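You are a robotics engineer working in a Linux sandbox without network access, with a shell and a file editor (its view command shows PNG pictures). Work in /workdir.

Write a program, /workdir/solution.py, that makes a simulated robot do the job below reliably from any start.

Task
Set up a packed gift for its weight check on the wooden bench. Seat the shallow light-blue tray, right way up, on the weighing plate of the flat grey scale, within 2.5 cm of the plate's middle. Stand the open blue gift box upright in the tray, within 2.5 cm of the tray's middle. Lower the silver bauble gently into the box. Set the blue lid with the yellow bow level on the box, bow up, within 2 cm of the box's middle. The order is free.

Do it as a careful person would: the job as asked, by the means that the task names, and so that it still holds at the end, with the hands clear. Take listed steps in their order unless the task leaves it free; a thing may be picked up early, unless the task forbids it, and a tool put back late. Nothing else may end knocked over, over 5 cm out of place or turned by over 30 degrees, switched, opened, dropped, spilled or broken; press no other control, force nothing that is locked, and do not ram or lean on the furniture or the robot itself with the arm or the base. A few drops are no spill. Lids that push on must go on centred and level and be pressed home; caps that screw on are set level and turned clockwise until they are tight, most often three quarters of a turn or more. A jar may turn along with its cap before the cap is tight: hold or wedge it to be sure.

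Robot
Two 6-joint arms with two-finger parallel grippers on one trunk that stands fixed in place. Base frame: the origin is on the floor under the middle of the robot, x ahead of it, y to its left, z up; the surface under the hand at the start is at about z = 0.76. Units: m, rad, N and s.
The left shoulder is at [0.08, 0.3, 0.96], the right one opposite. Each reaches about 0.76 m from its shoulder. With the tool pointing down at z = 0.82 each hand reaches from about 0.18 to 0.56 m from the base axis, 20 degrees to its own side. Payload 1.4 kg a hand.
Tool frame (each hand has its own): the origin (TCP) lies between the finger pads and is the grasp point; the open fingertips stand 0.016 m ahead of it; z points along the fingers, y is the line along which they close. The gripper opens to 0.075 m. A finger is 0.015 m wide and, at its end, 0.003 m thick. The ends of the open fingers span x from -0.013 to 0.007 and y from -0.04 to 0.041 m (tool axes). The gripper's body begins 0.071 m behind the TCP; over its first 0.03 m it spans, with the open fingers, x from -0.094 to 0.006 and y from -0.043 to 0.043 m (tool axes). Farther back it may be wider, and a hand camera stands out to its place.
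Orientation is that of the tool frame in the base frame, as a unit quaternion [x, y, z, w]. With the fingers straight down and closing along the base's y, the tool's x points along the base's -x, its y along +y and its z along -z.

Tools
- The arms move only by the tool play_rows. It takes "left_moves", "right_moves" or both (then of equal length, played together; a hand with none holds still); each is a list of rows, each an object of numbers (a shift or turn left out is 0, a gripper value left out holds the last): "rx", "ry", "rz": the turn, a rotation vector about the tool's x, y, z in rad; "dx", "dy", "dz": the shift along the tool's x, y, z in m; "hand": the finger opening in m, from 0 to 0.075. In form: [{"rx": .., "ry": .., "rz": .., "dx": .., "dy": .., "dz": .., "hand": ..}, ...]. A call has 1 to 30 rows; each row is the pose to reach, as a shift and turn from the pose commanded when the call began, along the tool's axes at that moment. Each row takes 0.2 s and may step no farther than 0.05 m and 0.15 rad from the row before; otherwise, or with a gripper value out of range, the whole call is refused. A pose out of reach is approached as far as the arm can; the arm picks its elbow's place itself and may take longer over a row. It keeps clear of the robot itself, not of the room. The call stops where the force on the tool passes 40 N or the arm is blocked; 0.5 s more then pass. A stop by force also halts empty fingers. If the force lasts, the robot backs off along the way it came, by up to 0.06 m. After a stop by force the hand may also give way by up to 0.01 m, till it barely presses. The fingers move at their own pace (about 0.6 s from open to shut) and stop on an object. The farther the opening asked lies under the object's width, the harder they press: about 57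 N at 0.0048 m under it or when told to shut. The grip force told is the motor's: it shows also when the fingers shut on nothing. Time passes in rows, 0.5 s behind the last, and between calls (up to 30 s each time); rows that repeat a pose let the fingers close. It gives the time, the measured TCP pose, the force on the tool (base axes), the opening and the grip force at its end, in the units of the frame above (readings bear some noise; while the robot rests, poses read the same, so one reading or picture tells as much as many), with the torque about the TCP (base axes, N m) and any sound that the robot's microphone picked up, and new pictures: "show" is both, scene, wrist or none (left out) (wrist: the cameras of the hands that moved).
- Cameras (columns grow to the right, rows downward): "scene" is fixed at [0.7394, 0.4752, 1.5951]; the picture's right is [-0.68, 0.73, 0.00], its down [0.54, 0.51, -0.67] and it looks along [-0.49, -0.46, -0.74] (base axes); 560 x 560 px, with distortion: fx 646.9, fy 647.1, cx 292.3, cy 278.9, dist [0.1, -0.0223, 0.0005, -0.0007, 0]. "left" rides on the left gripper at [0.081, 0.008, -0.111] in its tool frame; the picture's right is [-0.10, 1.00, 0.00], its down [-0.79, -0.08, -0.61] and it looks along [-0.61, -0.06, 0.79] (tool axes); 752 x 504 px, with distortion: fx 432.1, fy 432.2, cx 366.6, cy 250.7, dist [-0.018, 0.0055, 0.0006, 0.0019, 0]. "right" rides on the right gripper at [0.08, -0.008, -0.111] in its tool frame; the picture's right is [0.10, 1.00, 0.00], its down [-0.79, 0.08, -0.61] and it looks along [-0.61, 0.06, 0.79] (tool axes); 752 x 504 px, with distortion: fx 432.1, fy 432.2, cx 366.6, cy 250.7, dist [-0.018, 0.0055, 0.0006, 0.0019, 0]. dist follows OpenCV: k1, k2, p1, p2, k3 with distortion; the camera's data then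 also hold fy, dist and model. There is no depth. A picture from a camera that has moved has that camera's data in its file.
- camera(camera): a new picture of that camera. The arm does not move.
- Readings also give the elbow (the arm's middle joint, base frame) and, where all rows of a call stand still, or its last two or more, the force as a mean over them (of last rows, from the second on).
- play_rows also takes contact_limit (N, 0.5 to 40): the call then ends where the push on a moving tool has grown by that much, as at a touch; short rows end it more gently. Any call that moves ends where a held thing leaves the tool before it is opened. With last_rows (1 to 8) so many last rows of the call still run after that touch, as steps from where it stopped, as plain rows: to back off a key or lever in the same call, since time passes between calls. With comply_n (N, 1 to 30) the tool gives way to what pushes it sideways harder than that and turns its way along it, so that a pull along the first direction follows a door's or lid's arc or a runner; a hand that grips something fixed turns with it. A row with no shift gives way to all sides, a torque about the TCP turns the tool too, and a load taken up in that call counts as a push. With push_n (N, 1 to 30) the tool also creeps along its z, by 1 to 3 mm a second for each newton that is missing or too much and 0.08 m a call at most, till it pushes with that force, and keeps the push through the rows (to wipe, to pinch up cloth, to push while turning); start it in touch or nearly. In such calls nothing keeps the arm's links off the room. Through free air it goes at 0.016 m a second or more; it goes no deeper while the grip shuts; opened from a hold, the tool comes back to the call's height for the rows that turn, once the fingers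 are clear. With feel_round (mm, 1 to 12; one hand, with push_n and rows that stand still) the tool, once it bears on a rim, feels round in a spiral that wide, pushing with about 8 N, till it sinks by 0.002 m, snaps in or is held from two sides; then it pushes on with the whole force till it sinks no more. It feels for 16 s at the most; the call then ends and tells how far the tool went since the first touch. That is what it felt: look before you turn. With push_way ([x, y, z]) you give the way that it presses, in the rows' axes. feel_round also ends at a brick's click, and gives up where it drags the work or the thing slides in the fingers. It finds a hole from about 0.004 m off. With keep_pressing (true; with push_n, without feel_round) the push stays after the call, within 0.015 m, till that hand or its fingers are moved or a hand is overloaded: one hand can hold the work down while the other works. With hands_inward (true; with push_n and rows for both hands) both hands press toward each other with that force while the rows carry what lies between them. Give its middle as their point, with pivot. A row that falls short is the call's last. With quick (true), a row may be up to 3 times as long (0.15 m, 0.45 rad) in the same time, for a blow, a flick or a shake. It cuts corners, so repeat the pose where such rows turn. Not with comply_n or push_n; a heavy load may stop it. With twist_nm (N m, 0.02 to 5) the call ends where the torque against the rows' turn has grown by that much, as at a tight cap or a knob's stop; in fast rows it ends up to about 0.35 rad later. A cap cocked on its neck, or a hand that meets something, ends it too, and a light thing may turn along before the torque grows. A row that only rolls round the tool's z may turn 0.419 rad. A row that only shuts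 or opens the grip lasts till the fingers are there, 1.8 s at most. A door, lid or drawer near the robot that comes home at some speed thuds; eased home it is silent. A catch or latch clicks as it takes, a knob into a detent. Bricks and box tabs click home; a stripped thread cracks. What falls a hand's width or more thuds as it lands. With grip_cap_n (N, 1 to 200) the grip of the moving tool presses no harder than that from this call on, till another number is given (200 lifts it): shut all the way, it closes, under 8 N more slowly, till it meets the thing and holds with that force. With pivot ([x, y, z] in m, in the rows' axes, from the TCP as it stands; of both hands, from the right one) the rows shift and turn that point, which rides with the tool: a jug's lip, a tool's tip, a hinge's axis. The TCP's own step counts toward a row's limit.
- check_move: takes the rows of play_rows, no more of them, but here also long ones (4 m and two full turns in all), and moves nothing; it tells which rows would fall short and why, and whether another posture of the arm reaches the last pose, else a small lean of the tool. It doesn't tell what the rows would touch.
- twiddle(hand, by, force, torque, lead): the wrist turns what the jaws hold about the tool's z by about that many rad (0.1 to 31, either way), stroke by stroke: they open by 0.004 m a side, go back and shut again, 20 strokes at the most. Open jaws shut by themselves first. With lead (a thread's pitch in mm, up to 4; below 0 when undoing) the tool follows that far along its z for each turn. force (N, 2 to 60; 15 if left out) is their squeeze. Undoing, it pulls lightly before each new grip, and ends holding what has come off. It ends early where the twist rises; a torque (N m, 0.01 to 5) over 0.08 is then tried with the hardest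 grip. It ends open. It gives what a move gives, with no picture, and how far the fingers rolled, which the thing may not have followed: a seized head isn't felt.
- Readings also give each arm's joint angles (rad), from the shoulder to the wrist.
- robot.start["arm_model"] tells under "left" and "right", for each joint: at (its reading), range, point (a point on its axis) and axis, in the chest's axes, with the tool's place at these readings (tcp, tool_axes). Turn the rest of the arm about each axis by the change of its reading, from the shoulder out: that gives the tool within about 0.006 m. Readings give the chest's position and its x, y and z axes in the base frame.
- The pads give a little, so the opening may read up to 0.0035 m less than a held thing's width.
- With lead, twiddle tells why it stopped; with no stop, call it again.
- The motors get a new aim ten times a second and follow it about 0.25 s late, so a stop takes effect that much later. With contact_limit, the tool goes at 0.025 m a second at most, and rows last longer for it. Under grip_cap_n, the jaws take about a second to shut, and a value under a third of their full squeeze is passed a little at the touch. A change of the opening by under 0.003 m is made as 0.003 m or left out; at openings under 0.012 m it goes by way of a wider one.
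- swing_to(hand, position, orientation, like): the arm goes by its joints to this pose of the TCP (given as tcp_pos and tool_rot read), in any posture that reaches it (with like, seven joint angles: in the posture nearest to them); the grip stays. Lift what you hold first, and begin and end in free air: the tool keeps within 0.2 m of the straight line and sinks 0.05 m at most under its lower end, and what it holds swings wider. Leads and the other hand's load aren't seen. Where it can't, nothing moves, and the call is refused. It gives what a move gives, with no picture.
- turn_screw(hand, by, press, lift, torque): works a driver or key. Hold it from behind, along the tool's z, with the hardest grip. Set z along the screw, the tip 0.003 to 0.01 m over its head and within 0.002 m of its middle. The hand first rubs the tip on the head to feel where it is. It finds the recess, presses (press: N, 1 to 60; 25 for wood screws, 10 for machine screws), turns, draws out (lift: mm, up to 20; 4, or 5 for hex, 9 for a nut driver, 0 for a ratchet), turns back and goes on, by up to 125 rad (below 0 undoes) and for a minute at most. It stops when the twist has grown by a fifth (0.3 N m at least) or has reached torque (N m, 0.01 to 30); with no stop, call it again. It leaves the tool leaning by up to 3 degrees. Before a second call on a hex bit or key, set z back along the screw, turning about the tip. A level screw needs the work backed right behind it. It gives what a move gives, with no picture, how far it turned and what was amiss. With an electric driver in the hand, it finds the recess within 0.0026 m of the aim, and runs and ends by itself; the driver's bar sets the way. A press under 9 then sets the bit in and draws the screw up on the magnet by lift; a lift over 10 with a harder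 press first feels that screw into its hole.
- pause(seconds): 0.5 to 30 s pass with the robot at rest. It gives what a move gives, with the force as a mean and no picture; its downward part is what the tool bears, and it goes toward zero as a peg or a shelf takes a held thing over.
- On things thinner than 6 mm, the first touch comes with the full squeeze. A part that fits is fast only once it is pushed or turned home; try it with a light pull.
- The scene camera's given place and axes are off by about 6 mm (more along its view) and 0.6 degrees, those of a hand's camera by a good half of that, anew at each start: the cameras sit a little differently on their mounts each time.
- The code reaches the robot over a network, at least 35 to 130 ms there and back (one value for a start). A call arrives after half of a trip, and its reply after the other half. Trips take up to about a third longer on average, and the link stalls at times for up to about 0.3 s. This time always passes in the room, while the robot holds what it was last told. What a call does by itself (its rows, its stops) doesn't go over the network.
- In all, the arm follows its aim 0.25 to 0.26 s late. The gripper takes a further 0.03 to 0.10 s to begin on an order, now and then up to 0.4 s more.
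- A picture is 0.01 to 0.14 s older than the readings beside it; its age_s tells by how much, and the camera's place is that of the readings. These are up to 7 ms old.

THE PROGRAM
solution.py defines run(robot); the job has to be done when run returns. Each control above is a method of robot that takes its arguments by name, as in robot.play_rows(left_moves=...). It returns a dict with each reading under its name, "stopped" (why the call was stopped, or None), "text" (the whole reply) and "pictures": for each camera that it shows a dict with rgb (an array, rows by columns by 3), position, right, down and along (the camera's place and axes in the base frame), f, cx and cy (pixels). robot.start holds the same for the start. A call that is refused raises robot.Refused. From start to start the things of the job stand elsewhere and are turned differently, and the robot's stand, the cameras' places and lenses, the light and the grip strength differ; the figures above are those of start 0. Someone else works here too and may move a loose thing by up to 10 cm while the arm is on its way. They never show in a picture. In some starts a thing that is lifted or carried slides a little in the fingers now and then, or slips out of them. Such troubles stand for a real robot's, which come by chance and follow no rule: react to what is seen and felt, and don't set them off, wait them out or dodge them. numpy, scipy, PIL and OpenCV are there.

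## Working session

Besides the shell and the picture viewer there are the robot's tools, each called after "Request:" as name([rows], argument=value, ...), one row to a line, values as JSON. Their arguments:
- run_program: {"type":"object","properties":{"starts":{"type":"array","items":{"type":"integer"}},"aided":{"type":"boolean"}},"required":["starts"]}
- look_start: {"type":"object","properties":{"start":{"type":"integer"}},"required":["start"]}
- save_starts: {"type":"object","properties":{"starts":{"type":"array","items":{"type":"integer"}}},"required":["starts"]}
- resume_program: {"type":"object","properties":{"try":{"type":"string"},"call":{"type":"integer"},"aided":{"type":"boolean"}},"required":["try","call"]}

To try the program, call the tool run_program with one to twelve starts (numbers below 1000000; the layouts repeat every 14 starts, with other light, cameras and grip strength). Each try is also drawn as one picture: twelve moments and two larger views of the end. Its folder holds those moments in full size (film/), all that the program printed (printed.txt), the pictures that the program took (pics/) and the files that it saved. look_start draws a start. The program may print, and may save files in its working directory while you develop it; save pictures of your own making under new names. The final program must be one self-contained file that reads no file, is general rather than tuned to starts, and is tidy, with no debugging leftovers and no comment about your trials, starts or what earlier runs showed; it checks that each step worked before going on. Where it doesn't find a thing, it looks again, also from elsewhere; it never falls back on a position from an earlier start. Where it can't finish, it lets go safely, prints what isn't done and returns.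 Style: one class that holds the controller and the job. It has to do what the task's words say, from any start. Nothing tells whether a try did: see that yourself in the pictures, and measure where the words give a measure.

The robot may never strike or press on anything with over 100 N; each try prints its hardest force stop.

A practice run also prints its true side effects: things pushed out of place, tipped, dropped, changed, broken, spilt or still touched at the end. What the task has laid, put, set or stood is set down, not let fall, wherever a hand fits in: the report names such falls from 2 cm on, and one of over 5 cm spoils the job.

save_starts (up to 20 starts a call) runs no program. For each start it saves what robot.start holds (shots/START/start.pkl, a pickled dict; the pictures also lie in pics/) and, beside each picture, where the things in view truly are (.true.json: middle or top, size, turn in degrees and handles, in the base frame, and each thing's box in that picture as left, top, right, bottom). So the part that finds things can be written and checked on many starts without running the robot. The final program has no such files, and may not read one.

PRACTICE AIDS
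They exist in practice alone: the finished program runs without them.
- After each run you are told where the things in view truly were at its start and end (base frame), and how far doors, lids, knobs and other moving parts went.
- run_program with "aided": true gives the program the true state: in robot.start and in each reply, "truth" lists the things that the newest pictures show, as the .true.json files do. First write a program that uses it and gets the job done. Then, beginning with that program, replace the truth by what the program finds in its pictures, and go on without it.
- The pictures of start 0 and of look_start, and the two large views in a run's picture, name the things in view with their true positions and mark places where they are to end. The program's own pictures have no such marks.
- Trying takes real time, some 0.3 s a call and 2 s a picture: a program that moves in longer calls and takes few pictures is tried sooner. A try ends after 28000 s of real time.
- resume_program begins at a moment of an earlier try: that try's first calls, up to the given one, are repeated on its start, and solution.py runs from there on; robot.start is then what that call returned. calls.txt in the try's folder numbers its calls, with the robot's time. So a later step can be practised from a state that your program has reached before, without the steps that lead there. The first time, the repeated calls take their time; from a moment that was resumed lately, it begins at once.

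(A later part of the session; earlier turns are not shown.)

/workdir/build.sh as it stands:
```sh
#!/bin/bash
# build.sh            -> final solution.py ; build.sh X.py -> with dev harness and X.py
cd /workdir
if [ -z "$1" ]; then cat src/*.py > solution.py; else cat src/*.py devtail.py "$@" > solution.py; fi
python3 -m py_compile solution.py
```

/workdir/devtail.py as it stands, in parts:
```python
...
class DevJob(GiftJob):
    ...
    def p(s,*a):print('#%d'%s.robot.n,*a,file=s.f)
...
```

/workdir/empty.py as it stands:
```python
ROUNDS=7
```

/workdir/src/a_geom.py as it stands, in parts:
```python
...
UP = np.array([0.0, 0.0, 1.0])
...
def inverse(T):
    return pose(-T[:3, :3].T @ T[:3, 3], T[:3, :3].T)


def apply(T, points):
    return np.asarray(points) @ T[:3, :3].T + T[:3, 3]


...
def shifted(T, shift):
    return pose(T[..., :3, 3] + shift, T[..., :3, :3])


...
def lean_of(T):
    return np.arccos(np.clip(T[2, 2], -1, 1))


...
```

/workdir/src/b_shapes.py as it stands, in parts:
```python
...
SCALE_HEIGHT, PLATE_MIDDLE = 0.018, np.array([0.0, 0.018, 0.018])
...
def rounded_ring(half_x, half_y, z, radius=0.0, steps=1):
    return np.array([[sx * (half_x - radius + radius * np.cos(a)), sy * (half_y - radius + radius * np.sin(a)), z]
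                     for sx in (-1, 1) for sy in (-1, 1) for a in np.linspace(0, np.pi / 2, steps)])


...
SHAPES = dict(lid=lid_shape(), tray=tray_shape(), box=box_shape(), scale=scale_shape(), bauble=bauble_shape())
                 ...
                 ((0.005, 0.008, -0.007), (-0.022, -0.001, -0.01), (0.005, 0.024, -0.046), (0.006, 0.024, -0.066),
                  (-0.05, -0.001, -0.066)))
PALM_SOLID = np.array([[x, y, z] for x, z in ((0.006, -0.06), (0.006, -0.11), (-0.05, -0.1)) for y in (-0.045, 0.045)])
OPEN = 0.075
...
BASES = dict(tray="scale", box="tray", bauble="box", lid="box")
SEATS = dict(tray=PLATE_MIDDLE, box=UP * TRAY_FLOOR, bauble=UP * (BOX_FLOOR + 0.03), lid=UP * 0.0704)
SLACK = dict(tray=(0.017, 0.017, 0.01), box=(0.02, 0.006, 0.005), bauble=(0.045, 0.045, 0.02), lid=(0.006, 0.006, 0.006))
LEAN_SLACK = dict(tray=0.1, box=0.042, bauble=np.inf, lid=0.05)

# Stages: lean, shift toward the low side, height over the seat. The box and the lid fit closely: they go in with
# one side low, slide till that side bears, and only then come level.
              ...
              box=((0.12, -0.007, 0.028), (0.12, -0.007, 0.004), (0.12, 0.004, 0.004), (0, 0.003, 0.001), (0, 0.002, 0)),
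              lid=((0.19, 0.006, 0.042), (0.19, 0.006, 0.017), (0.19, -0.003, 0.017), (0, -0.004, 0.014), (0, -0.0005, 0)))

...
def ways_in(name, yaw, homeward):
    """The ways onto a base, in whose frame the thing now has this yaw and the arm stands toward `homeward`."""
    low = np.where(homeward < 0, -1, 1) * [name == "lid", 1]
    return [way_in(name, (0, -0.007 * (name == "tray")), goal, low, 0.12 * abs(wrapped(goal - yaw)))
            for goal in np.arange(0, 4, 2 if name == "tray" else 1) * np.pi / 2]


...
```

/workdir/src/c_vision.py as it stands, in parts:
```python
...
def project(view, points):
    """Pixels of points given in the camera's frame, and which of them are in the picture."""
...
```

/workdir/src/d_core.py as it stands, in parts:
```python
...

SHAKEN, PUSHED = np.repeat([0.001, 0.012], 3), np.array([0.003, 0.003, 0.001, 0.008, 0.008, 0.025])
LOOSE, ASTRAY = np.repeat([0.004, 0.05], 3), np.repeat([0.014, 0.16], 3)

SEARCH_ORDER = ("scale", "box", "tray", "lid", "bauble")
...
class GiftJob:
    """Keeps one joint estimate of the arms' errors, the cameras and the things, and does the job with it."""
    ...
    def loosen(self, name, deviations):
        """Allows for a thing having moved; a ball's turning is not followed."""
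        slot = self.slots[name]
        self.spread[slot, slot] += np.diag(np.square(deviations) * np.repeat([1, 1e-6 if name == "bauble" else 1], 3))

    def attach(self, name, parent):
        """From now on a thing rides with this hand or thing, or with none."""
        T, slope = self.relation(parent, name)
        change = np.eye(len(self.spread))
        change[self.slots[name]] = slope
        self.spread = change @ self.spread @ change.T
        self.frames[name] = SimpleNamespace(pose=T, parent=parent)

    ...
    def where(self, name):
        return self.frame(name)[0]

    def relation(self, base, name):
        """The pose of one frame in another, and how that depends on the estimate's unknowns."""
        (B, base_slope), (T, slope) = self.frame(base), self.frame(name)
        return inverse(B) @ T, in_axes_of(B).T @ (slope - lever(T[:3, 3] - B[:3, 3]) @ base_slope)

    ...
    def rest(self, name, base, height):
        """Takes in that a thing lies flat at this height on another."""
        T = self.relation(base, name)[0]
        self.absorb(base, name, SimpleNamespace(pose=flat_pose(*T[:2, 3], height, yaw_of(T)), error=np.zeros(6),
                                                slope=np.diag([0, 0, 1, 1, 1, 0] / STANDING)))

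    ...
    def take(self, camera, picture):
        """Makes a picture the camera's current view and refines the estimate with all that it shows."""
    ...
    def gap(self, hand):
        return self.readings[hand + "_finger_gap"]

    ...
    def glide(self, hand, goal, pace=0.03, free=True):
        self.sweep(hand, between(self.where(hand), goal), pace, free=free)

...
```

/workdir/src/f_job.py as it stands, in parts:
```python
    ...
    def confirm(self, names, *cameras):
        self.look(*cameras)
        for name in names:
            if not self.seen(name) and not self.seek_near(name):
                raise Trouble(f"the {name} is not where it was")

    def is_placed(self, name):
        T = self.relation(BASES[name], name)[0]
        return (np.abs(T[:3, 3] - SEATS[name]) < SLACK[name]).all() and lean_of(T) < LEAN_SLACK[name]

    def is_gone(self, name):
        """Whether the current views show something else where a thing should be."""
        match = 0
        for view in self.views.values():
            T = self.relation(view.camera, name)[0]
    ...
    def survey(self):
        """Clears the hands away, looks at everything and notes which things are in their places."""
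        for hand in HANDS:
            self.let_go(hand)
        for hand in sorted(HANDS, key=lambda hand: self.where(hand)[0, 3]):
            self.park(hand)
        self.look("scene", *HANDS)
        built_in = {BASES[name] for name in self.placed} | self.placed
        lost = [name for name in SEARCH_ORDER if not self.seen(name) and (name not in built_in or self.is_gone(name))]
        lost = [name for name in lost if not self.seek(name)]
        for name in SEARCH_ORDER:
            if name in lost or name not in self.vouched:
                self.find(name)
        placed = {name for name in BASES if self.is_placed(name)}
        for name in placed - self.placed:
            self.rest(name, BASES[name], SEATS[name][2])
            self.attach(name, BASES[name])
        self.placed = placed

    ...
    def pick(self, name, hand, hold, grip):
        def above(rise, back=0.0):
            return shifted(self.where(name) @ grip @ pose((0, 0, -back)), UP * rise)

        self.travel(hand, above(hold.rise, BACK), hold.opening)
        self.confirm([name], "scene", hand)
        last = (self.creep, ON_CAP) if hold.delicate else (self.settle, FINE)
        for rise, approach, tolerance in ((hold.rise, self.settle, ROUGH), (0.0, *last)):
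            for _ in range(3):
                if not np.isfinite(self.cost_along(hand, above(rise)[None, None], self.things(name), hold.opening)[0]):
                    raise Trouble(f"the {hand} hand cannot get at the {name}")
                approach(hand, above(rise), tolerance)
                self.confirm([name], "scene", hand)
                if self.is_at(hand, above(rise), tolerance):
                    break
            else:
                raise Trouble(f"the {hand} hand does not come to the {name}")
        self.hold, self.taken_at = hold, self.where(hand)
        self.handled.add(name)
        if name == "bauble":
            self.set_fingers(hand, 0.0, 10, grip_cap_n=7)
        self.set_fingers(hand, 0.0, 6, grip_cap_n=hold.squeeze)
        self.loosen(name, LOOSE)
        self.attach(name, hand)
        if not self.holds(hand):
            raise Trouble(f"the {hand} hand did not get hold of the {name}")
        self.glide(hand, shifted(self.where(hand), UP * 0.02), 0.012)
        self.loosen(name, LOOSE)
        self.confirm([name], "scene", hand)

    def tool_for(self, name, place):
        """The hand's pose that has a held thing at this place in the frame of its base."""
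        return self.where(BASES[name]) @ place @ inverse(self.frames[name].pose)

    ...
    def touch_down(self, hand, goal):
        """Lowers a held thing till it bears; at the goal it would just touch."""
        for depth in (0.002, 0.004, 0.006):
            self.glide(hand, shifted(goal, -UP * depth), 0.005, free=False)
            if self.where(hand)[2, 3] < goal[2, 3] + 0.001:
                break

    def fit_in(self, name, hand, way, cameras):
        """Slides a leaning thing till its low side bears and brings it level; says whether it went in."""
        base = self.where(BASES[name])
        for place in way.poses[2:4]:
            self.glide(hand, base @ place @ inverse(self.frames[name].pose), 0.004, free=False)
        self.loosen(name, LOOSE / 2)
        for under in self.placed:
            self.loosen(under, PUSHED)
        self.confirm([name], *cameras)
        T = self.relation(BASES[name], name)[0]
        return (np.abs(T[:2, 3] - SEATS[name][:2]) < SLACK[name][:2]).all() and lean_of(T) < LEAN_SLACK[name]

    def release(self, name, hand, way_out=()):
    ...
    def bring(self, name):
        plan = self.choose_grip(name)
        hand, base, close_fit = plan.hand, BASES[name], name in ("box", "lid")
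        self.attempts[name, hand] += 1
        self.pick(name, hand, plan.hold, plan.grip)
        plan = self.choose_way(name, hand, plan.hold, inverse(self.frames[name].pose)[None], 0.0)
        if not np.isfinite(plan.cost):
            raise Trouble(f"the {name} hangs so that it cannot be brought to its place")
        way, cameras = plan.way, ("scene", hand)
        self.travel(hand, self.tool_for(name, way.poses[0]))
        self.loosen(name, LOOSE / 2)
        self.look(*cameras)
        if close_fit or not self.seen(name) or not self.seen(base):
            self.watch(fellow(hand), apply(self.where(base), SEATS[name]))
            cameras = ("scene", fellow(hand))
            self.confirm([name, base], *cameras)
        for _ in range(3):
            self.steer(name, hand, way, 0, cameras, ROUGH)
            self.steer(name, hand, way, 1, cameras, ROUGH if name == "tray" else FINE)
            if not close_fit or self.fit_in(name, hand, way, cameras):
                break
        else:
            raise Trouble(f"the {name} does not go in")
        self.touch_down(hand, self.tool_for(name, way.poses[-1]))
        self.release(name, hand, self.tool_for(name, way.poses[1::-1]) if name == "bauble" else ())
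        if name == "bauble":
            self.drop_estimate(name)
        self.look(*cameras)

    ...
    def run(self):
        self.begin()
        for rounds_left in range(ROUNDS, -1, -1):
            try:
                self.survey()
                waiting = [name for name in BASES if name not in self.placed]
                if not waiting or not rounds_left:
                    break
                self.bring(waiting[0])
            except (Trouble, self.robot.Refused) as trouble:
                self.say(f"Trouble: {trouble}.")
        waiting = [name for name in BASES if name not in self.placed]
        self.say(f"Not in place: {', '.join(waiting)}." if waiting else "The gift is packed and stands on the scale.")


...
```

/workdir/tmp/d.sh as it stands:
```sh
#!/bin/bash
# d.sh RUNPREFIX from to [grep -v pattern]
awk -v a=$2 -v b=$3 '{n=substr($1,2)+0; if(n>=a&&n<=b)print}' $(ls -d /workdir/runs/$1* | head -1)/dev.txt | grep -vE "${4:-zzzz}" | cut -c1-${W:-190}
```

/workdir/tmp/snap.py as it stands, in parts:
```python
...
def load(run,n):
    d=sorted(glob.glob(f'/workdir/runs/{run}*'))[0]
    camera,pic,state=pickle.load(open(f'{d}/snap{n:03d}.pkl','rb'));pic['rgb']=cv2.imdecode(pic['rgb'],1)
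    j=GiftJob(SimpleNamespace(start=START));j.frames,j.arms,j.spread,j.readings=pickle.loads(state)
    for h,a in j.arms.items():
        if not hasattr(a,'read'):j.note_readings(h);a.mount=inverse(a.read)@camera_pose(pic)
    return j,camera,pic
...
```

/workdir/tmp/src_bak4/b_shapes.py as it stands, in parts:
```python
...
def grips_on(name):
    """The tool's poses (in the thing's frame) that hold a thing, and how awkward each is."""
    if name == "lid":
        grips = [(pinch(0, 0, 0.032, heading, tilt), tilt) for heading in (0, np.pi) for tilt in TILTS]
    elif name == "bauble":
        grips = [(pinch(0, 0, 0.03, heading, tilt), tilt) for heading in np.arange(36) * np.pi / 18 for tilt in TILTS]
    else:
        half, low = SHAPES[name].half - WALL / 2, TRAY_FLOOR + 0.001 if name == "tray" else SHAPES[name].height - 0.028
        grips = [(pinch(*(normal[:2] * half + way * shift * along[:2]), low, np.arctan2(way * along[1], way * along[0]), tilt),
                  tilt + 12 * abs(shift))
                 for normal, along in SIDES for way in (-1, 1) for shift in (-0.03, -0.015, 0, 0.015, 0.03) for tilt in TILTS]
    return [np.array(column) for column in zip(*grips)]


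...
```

View /workdir/tmp/a.png

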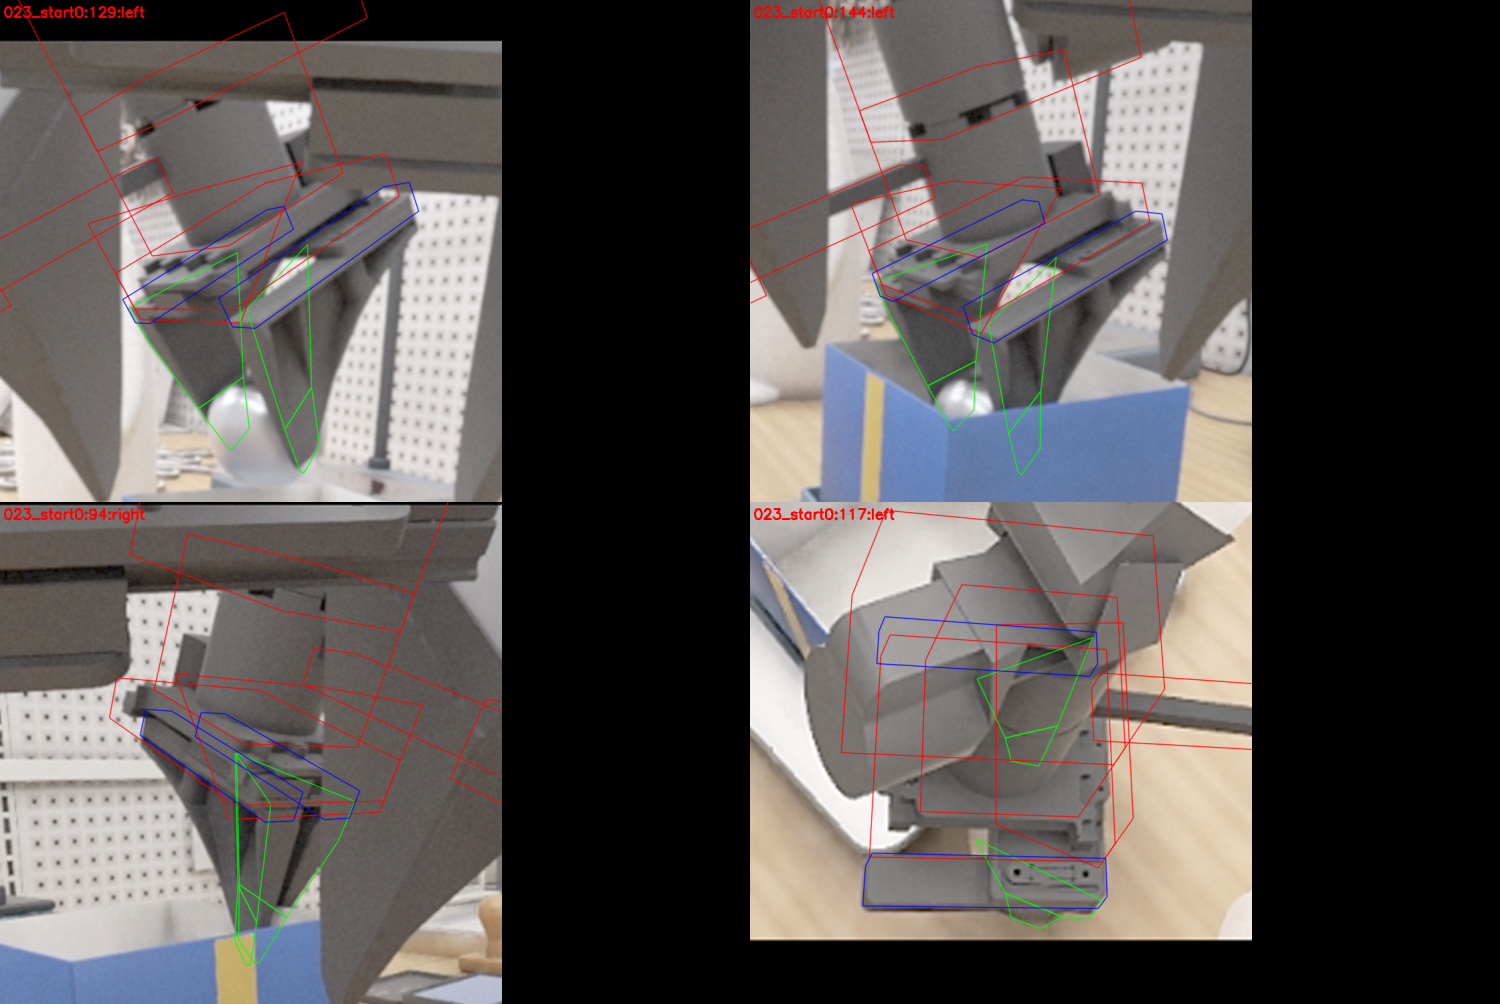

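```bash
cd /workdir && cat > tmp/t28.py <<'EOF'
exec(open('/workdir/tmp/snap.py').read().split("if __name__")[0])
from scipy.optimize import least_squares
np.set_printoptions(precision=1,suppress=True)
def bp(spec,pts,off):
    run,n,h=spec.split(':');j,c,p=load(run,int(n));j.take(c,p);v=j.views[c]
    T=j.relation(v.camera,h)[0];P=apply(T,[-0.04,0,-0.07]);ctr=project(v,P)[0]
    r=0.12/np.linalg.norm(P)*v.focal[0];sc=375/r;sg=1 if c=='scene' else -1
    g=j.gap(h);side=np.sign(inverse(T)[1,3]);print(spec,'eye',inverse(T)[:3,3]*1000,g)
    for y in (0,0.008,0.016):
        out=[]
        for q in pts:
            px=((np.array(q)-off)*750/502-375)/(sg*sc)+ctr
            r_=least_squares(lambda w:project(v,apply(T,[w[0],side*(g/2+y),w[1]]))[0]-px,[0,0]).x;out.append(r_*1000)
        print(y,*out)
bp('023_start0:129:left',[(320,440),(335,365),(350,320),(385,255),(415,225)],(0,0))
bp('023_start0:144:left',[(1062,385),(1085,335),(1120,280),(1150,250)],(750,0))
bp('023_start0:94:right',[(235,900),(200,820),(170,775),(143,738)],(0,502))
EOF
python3 tmp/t28.py
```

```text
023_start0:129:left eye [ 132.9 -275.4 -139.1] 0.0589
0 [-13.6  13.8] [-37.8 -12. ] [-55.4 -25.5] [-88.8 -41.2] [-113.2  -44.5]
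0.008 [-8.8  8.9] [-32.2 -16.1] [-49.3 -29.2] [-81.6 -44.4] [-105.2  -47.6]
0.016 [-4.   3.9] [-26.7 -20.3] [-43.2 -32.9] [-74.3 -47.6] [-97.2 -50.7]
023_start0:144:left eye [ 117.  -271.6 -175.9] 0.0589
0 [-33.4  -7.2] [-53.6 -23.8] [-81.8 -39.5] [-104.6  -45.3]
0.008 [-28.5 -12.8] [-47.9 -28.8] [-75.3 -44. ] [-97.3 -49.6]
0.016 [-23.5 -18.3] [-42.3 -33.8] [-68.7 -48.5] [-89.9 -53.9]
023_start0:94:right eye [ 198.2  228.1 -159.1] 0.0028
0 [-20.   -2.8] [-60.6 -26.3] [-93.6 -36.9] [-125.3  -45.5]
0.008 [-12.3  -8.3] [-51.5 -30.9] [-83.3 -41.2] [-113.8  -49.6]
0.016 [ -4.6 -13.8] [-42.3 -35.6] [-73.  -45.5] [-102.4  -53.6]
```

```bash
cd /workdir && W=170 tmp/d.sh 023_start20 176 206 'look'
```

```text
#176 glide right 237 to [ 449. -139. 1040.] top 1040 err [-1.2  0.3 -0.1 -0.3  0.2 -0.4] F [-4.5, 0.3, -3.8] gap 0.075
#178    truth box [0.606, 0.032, 0.828] [0.78, 0.877] -90.0 0 est [599.1  32.  780. ] yaw 89.7 lean 0.1
#178    truth lid [0.59, 0.043, 0.933] [0.89, 0.975] -179.0 10 est [587.2  39.6 907.1] yaw 0.1 lean 10.0
#178    in hand [-0.2 -1.7  0.1 -0.1 -0.3  5.9]
#178    rel lid [ 7.6 12.1 56.6] yaw 0.4 lean 10.1 doubt 0.5
#179 settle 1 calls miss 0.7 [ 0.3 -1.2  0.5 -0.6  0.4  0.1]
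#181    truth lid [0.594, 0.043, 0.935] [0.892, 0.979] -180.0 11 est [591.4  40.2 909.8] yaw -0.0 lean 10.6
#181    in hand [ 0.  -1.8  0.4 -0.1 -0.3  6. ]
#182 glide left 24 to [574.  44. 933.] top 956 err [ 0.9  0.1  3.2 -0.5 -0.5  0.2] F [-1.5, -0.1, 0.9] gap 0.0173
#185 settle 4 calls miss 0.9 [-0.1 -0.  -1.   1.1 -0.2  0. ]
#187    truth lid [0.594, 0.044, 0.914] [0.869, 0.958] -179.0 11 est [591.4  39.9 887.9] yaw 0.3 lean 11.3
#187    in hand [ 0.4 -1.9  0.4 -0.2 -0.5  6.1]
#188 glide left 14 to [583.  35. 933.] top 934 err [ 0.5  3.3 -3.1  0.5  0.6  0.1] F [-5.5, 3.6, -2.4] gap 0.0173
#190 glide left 28 to [592.  26. 913.] top 930 err [ 5.9 -0.1  9.7 -1.  -1.6  0.5] F [-3.3, 2.6, 1.3] gap 0.0172
#192    truth lid [0.617, 0.029, 0.901] [0.873, 0.929] 180.0 1 est [610.9  28.8 874.9] yaw -0.5 lean 1.2
#192    in hand [-1.1 -3.8 -0.2  0.1 -1.9  6.8]
#192 FIT_IN lid True
#193 glide left 27 to [597.  22. 896.] top 923 err [11.1 -3.3 23.9 -2.4 -3.5  0.3] F [5.6, -2.7, 5.2] gap 0.017
#194 glide left 29 to [597.  22. 894.] top 920 err [14.7 -5.4 23.1 -3.  -4.5  0.6] F [-2.9, 2.8, 3.5] gap 0.0173
#195 glide left 31 to [597.  22. 892.] top 917 err [ 7.6 -1.8  9.3 -0.8 -2.   0. ] F [-3.1, 2.3, 1.0] gap 0.0172
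#196 fingers left 0.036199999999999996 {} -> 0.0362 0.0 
#197 glide left 34 to [602.  21. 932.] top 932 err [ 3.2 -0.2 -0.4 -0.1 -0.1  0.1] F [-12.2, 7.9, -2.8] gap 0.0362
#199 SURVEY
#200 glide right 239 to [ 270. -270.  980.] top 1041 err [ 0.9  0.5  1.7  0.7 -0.3  0.3] F [-0.8, 0.8, 0.1] gap 0.075
#202 glide left 426 to [270. 270. 980.] top 980 err [-0.4  0.3 -2.3 -0.1 -0.1  0. ] F [-2.7, -1.3, -2.6] gap 0.075
#205    truth tray [0.625, 0.018, 0.784] [0.778, 0.79] -90.0 0 est [607.   25.2 778. ] yaw 89.9 lean 0.1
#205    truth box [0.623, 0.023, 0.828] [0.78, 0.877] -90.0 0 est [609.7  25.9 779.7] yaw 89.6 lean 0.0
#205    truth lid [0.623, 0.023, 0.877] [0.851, 0.903] 180.0 0 est [616.4  23.4 850.6] yaw -0.6 lean 0.1
#205    truth scale [0.59, 0.03, 0.769] [0.76, 0.778] -90.0 0 est [583.1  30.  760.5] yaw -90.4 lean 0.2
#205 placed {'tray', 'box', 'bauble'} tray [ 4.6  6.  -0.5] 0.1 box [ 0.7 -2.7 -0.4] 0.1 bauble [ -0.2 -10.9  -0.5] 0.1
#205 PLAN lid right tilt 57>57 hd -1>-0 at [-13.   0.] seat [ 1. -1.  0.] c1.00
```

```bash
cd /workdir && for d in runs/021* runs/023*; do echo $d; grep -v look $d/dev.txt | grep -B4 -A2 "FIT_IN lid" | grep -E "glide|truth lid" | cut -c1-150; done
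```

```text
runs/021_start0
runs/021_start1
runs/021_start10
#213 glide right 14 to [645. -26. 932.] top 933 err [-0.3 -1.3 -2.3 -0.1  0.1 -0.2] F [-5.5, -3.3, -0.6] gap 0.0172
#215 glide right 29 to [654. -17. 912.] top 930 err [ 0.9 -0.   0.7  0.1 -0.2 -0.1] F [-1.7, -0.3, 0.6] gap 0.0172
#217    truth lid [0.662, -0.025, 0.89] [0.863, 0.917] -2.0 1 est [662.7 -20.  863.8] yaw -1.2 lean 0.7
#218 glide right 15 to [657. -17. 898.] top 913 err [ 1.7  0.5  3.7  0.3 -0.7 -0. ] F [-2.2, -2.3, 0.4] gap 0.0172
#219 glide right 6 to [657. -17. 896.] top 901 err [ 2.4  0.7  4.   0.4 -0.7 -0.2] F [4.9, 1.3, 1.8] gap 0.0172
runs/021_start13
#190 glide left 13 to [585.  32. 932.] top 933 err [-0.3  0.8 -2.3  0.2  0.2  0.1] F [-7.4, 4.6, -1.7] gap 0.0175
#192 glide left 28 to [594.  24. 913.] top 930 err [ 1.3  0.4 -0.4 -0.3 -0.2  0.2] F [-6.1, 5.7, -1.9] gap 0.0175
#194    truth lid [0.607, 0.029, 0.89] [0.862, 0.918] -1.0 1 est [607.1  26.8 863.9] yaw -0.8 lean 1.3
#195 glide left 16 to [595.  24. 896.] top 912 err [ 1.1 -0.8  3.1 -0.2 -0.3 -0.1] F [5.2, -3.1, 0.4] gap 0.0175
#196 glide left 5 to [595.  24. 894.] top 900 err [ 4.1 -1.5  3.7 -0.3 -1.2  0.1] F [-1.7, 0.6, 2.0] gap 0.0175
runs/021_start4
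#185 glide right 13 to [643. -31. 934.] top 934 err [-1.  -1.3 -2.1  0.1  0.1 -0.2] F [-5.1, -3.1, -1.1] gap 0.0175
#187 glide right 29 to [652. -22. 915.] top 932 err [ 0.7 -0.3 -0.2  0.3 -0.3  0. ] F [-5.6, -3.3, -0.2] gap 0.0175
#189    truth lid [0.659, -0.018, 0.892] [0.865, 0.919] -1.0 1 est [664.3 -21.9 866.7] yaw -1.2 lean 0.8
#190 glide right 17 to [653. -22. 898.] top 915 err [ 1.3  0.   1.9  0.4 -0.4 -0.1] F [0.7, 0.3, 2.7] gap 0.0175
runs/021_start7
#176 glide left 13 to [582.  31. 931.] top 932 err [-0.6  0.1 -2.4  0.   0.4 -0.2] F [-5.2, 4.2, -1.7] gap 0.0176
#178 glide left 28 to [590.  22. 912.] top 929 err [ 1.1 -1.  -0.5 -0.1 -0.2  0.1] F [-5.6, 4.2, -1.7] gap 0.0174
#180    truth lid [0.605, 0.029, 0.89] [0.862, 0.917] 0.0 1 est [604.9  23.6 863.8] yaw 178.6 lean 0.7
#181 glide left 15 to [592.  20. 896.] top 911 err [ 0.2 -1.1  2.8 -0.5 -0.1 -0.2] F [-0.2, 0.2, 1.1] gap 0.0174
runs/023_start0
#210 glide left 12 to [525.  17. 936.] top 937 err [-1.7  0.4 -1.9  0.2  0.2 -0. ] F [-2.4, 2.5, 0.4] gap 0.0174
#212 glide left 29 to [533.   8. 916.] top 934 err [ 0.1  0.  -0.8  0.1 -0.2  0.2] F [-7.0, 4.7, -2.2] gap 0.0174
#214    truth lid [0.551, 0.007, 0.89] [0.864, 0.916] -4.0 0 est [545.4   9.8 864.7] yaw 176.1 lean 0.2
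#215 glide left 17 to [534.  12. 900.] top 916 err [-0.  -1.4  3.8 -0.4 -0.4  0.1] F [6.2, -5.4, 0.6] gap 0.0174
#216 glide left 6 to [534.  12. 898.] top 903 err [ 0.9 -1.7  4.5 -0.4 -0.6  0.1] F [2.1, -2.7, 3.5] gap 0.0174
runs/023_start1
#186 glide right 14 to [582.  26. 930.] top 932 err [-1.8 -1.9 -4.  -0.2  0.3 -0. ] F [-5.0, -3.6, -0.2] gap 0.0173
#188 glide right 28 to [590.  35. 911.] top 926 err [ 3.9  1.4 10.2  1.4 -1.4 -0.2] F [-5.1, -5.5, 1.2] gap 0.0173
#190    truth lid [0.614, 0.032, 0.901] [0.872, 0.93] 179.0 2 est [607.8  35.2 875. ] yaw -0.4 lean 2.0
#191 glide right 27 to [594.  39. 895.] top 921 err [ 4.   1.6  5.4  0.9 -1.   0.1] F [-4.9, -3.7, -0.3] gap 0.0173
#192 glide right 9 to [594.  39. 893.] top 900 err [ 4.3  1.2  4.4  0.7 -1.4 -0. ] F [-4.4, -3.3, 1.2] gap 0.0173
runs/023_start17
#171 glide right 13 to [580. -28. 933.] top 933 err [-2.2  0.  -3.4 -0.2  0.1  0.1] F [-4.3, -2.9, -0.8] gap 0.0173
#173 glide right 28 to [589. -20. 913.] top 929 err [-0.1  0.8 -1.8 -0.1 -0.   0.1] F [-0.7, 0.0, 0.5] gap 0.0173
#175    truth lid [0.603, -0.017, 0.889] [0.862, 0.916] 180.0 1 est [601.8 -21.1 862.9] yaw -0.5 lean 0.7
#176 glide right 14 to [588. -20. 898.] top 912 err [ 1.9 -0.8  3.2  0.4 -0.6 -0.1] F [6.2, 4.1, 0.8] gap 0.0173
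#177 glide right 6 to [588. -20. 896.] top 901 err [ 1.   0.9  2.7  0.2 -0.8 -0.2] F [2.1, 0.6, 3.2] gap 0.0173
runs/023_start19
#188 glide left 13 to [636.  28. 930.] top 931 err [-2.1  0.3 -2.3  0.1  0.4 -0.1] F [-6.4, 5.4, 0.0] gap 0.017
#190 glide left 29 to [645.  19. 910.] top 928 err [ 2.7 -2.6 11.2 -1.3 -1.4  0.1] F [-8.1, 5.4, -1.0] gap 0.017
#192    truth lid [0.661, 0.021, 0.902] [0.873, 0.932] -180.0 2 est [660.4  19.3 875.9] yaw 0.3 lean 2.1
#193 glide left 28 to [648.  16. 894.] top 922 err [ 0.7 -1.2  2.9 -0.1 -0.5 -0.2] F [5.0, -3.2, 1.8] gap 0.017
runs/023_start20
#188 glide left 14 to [583.  35. 933.] top 934 err [ 0.5  3.3 -3.1  0.5  0.6  0.1] F [-5.5, 3.6, -2.4] gap 0.0173
#190 glide left 28 to [592.  26. 913.] top 930 err [ 5.9 -0.1  9.7 -1.  -1.6  0.5] F [-3.3, 2.6, 1.3] gap 0.0172
#192    truth lid [0.617, 0.029, 0.901] [0.873, 0.929] 180.0 1 est [610.9  28.8 874.9] yaw -0.5 lean 1.2
#193 glide left 27 to [597.  22. 896.] top 923 err [11.1 -3.3 23.9 -2.4 -3.5  0.3] F [5.6, -2.7, 5.2] gap 0.017
#194 glide left 29 to [597.  22. 894.] top 920 err [14.7 -5.4 23.1 -3.  -4.5  0.6] F [-2.9, 2.8, 3.5] gap 0.0173
#243 glide right 13 to [596.  18. 930.] top 931 err [-1.3 -1.4 -0.4 -0.   0.2  0. ] F [-4.8, -4.1, -0.9] gap 0.0172
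#245 glide right 30 to [606.  25. 912.] top 930 err [ 0.5  0.7  2.3 -0.  -0.3  0.1] F [-8.3, -6.8, -1.1] gap 0.0172
#247    truth lid [0.625, 0.024, 0.895] [0.868, 0.921] 175.0 1 est [619.8  23.7 869.1] yaw -5.7 lean 0.6
#248 glide right 18 to [608.  24. 897.] top 914 err [-0.6 -1.5  0.  -0.3 -0.1 -0.1] F [-5.8, -3.3, -0.4] gap 0.0172
runs/023_start21
#171 glide left 12 to [584.  24. 930.] top 930 err [-0.9 -0.1  2.3  0.3  0.  -0.2] F [-5.6, 3.0, -1.2] gap 0.0174
#173 glide left 31 to [592.  15. 911.] top 932 err [ 1.5 -0.5  5.4 -0.2 -0.5 -0. ] F [-4.4, 2.3, -1.2] gap 0.0174
#175    truth lid [0.606, 0.025, 0.895] [0.868, 0.922] 0.0 1 est [607.2  17.1 869. ] yaw 179.3 lean 0.4
#176 glide left 20 to [595.  13. 896.] top 916 err [ 1.4 -0.6  5.1 -0.1 -0.3 -0.2] F [-4.6, 3.0, -0.1] gap 0.0174
#177 glide left 7 to [595.  13. 894.] top 901 err [ 1.8 -1.2  5.1 -0.4 -0.4  0. ] F [-0.8, 0.7, 0.0] gap 0.0174
```

```bash
cd /workdir && cp -r src tmp/src_bak5 && python3 - <<'EOF'
import re
def sub(path,a,b):
    s=open(path).read();assert s.count(a)==1,(path,a,s.count(a));open(path,'w').write(s.replace(a,b))
B,D,F='src/b_shapes.py','src/d_core.py','src/f_job.py'
sub(B,"""                  (-0.05, -0.001, -0.066)))
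""","""                  (-0.05, -0.001, -0.066), (-0.05, 0.016, -0.036)),
                 ((-0.05, 0.016, -0.036), (-0.094, 0.024, -0.056), (-0.094, 0.024, -0.07), (-0.094, 0.008, -0.07),
                  (-0.01, 0.02, -0.066)))
""")
sub(B,"SLACK = dict(tray=(0.017, 0.017, 0.01),","SLACK = dict(tray=(0.02, 0.02, 0.01),")
sub(B,"(0.19, -0.003, 0.017), (0, -0.004, 0.014), (0, -0.0005, 0)))","(0.19, -0.005, 0.017), (0, -0.0065, 0.014), (0, -0.0005, 0)))")
sub(B,'(0, -0.007 * (name == "tray"))','(0, -0.006 * (name == "tray"))')
sub(D,"""SHAKEN, PUSHED = np.repeat([0.001, 0.012], 3), np.array([0.003, 0.003, 0.001, 0.008, 0.008, 0.025])
LOOSE, ASTRAY = np.repeat([0.004, 0.05], 3), np.repeat([0.014, 0.16], 3)
""","""SHAKEN, LOOSE, ASTRAY = np.repeat([0.001, 0.012], 3), np.repeat([0.004, 0.05], 3), np.repeat([0.014, 0.16], 3)
PUSHED = dict(tray=(0.005, 0.005, 0.0005, 0.004, 0.004, 0.035), box=(0.003, 0.002, 0.001, 0.008, 0.008, 0.015))
""")
sub(D,'''    def attach(self, name, parent):
''','''    def allow_for_push(self):
        """Allows for the tray and the box having slid in their places."""
        for name, deviations in PUSHED.items():
            if self.frames[name].parent == BASES[name]:
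                self.loosen(name, deviations)

    def attach(self, name, parent):
''')
sub(F,'''    def is_placed(self, name):
        T = self.relation(BASES[name], name)[0]
        return (np.abs(T[:3, 3] - SEATS[name]) < SLACK[name]).all() and lean_of(T) < LEAN_SLACK[name]
''','''    def is_placed(self, name):
        T = self.relation(BASES[name], name)[0]
        return (np.abs(T[:3, 3] - SEATS[name]) < SLACK[name]).all() and lean_of(T) < LEAN_SLACK[name]

    def way_to_middle(self):
        """The level shift that would bring the tray to the middle of the plate."""
        return (apply(self.where("scale"), PLATE_MIDDLE) - self.where("tray")[:3, 3]) * (1 - UP)
''')
sub(F,'''        for name in placed - self.placed:
''','''        if np.linalg.norm(self.way_to_middle()) > OFF_MIDDLE:
            placed -= {"tray", "lid"}
        for name in placed - self.placed:
''')
sub(F,'''        for under in self.placed:
            self.loosen(under, PUSHED)
        self.confirm([name], *cameras)
        T = self.relation(BASES[name], name)[0]
        return (np.abs(T[:2, 3] - SEATS[name][:2]) < SLACK[name][:2]).all() and lean_of(T) < LEAN_SLACK[name]
''','''        self.allow_for_push()
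        self.confirm([name], *cameras)
        T = self.relation(BASES[name], name)[0]
        highest = apply(T, rounded_ring(*SHAPES[name].half, 0))[:, 2].max()
        return (np.abs(T[:2, 3]) < SLACK[name][:2]).all() and highest < SHAPES[BASES[name]].height - 0.003

    def centre_tray(self, hand, way, cameras):
        """Slides the tray toward the middle of the plate by the held lid, whose rim reaches over the box in it."""
        for _ in range(3):
            shift = self.way_to_middle()
            if not OFF_MIDDLE / 2 < np.linalg.norm(shift) < 0.05:
                break
            self.glide(hand, shifted(self.tool_for("lid", way.poses[-1]), shift + UP * 0.012), 0.004, free=False)
            self.attach("tray", None)
            self.frames["tray"].pose = shifted(self.where("tray"), shift)
            self.attach("tray", "scale")
            self.loosen("lid", LOOSE / 2)
            self.allow_for_push()
            self.confirm(["lid"], *cameras)
''')
sub(F,'''        self.loosen(name, LOOSE)
        for goal in way_out:
''','''        self.loosen(name, LOOSE)
        self.allow_for_push()
        for goal in way_out:
''')
sub(F,'''        self.touch_down(hand, self.tool_for(name, way.poses[-1]))
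''','''        if name == "lid":
            self.centre_tray(hand, way, cameras)
        self.touch_down(hand, self.tool_for(name, way.poses[-1]))
''')
sub(F,'''                waiting = [name for name in BASES if name not in self.placed]
                if not waiting or not rounds_left:
''','''                # A tray with the box in it is not lifted again; it is slid into place with the lid.
                waiting = [name for name in BASES if name not in self.placed and (name != "tray" or "box" not in self.placed)]
                if not waiting or not rounds_left:
''')
sub(B,"LEAN_SLACK = dict(tray=0.1, box=0.042, bauble=np.inf, lid=0.05)\n","LEAN_SLACK = dict(tray=0.1, box=0.042, bauble=np.inf, lid=0.05)\nOFF_MIDDLE = 0.02\n")
EOF
./build.sh empty.py && (python3 tmp/t13.py 0 1 2 3 4 5 6 > tmp/o1.txt & python3 tmp/t13.py 7 8 9 10 11 12 13 > tmp/o2.txt; wait; cat tmp/o1.txt tmp/o2.txt)
```

```text
0 18.9 bauble l t41>41 hd -43>0 seat [16  0  0] room 10/7 el 1.32 c7.15|
1 13.9 bauble l t29>37 hd -4>-0 seat [8 0 0] room 39/7 el 0.85 c5.32|
2 28.2 bauble l t21>33 hd 3>-0 seat [0 0 0] room 30/7 el 0.90 c4.68|
3 10.3 bauble l t33>45 hd 3>0 seat [24  0  0] room 59/6 el 0.67 c8.65|
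4 7.0 cap l t57>53 hd 25>-20 seat [8 0 0] room 24/14 el 0.75 c12.19|bauble l t49>61 hd 5>0 seat [24  0 36] room 44/7 el 0.77 c25.09|
5 12.2 cap l t41>49 hd -5>-10 seat [16  0  0] room 48/19 el 0.89 c10.23|bauble l t37>49 hd -5>0 seat [16  0 16] room 25/6 el 0.73 c13.71|
6 17.4 bauble l t25>37 hd -70>-0 seat [8 0 0] room 25/7 el 0.85 c4.32|
7 12.5 bauble l t45>41 hd -21>0 seat [16  0  0] room 15/7 el 0.88 c5.84|
8 18.0 bauble l t29>29 hd 5>-0 seat [0 0 0] room 32/7 el 1.05 c4.41|
9 11.5 cap l t61>53 hd 22>-0 seat [16  0  0] room 23/22 el 0.85 c10.95|bauble l t49>49 hd 2>-0 seat [16  0 16] room 37/6 el 0.73 c14.66|
10 7.8 cap l t61>53 hd 24>-20 seat [8 0 0] room 30/14 el 0.83 c12.62|bauble l t49>61 hd 4>0 seat [24  0 36] room 53/7 el 0.76 c25.91|
11 19.3 bauble l t25>33 hd -2>-0 seat [0 0 0] room 27/7 el 0.88 c4.51|
12 20.2 bauble l t29>33 hd 7>0 seat [0 0 0] room 42/7 el 0.90 c4.98|
13 12.7 bauble l t49>41 hd 9>-0 seat [16  0  0] room 32/7 el 0.91 c5.38|
```

```bash
cd /workdir && python3 - <<'EOF'
def sub(path,a,b):
    s=open(path).read();assert s.count(a)==1,(path,a,s.count(a));open(path,'w').write(s.replace(a,b))
B,D,F='src/b_shapes.py','src/d_core.py','src/f_job.py'
sub(F,'''        for name in placed - self.placed:
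            self.rest(name, BASES[name], SEATS[name][2])
            self.attach(name, BASES[name])
''','''        for name, base in BASES.items():
            if name in placed and self.frames[name].parent != base:
                self.rest(name, base, SEATS[name][2])
                self.attach(name, base)
''')
sub(F,'''            self.attach("tray", None)
            self.frames["tray"].pose = shifted(self.where("tray"), shift)
            self.attach("tray", "scale")
''','''            tray = self.frames["tray"]
            tray.pose = shifted(tray.pose, shift @ self.where(tray.parent)[:3, :3])
''')
EOF
cat >> devtail.py <<'EOF'
_ct=GiftJob.centre_tray
def ct(s,*a):
    s.p('CENTRE before',s.way_to_middle()*1000);_ct(s,*a);s.p('CENTRE after',s.way_to_middle()*1000)
DevJob.centre_tray=ct
EOF
./build.sh empty.py
```

```text
(no output)
```

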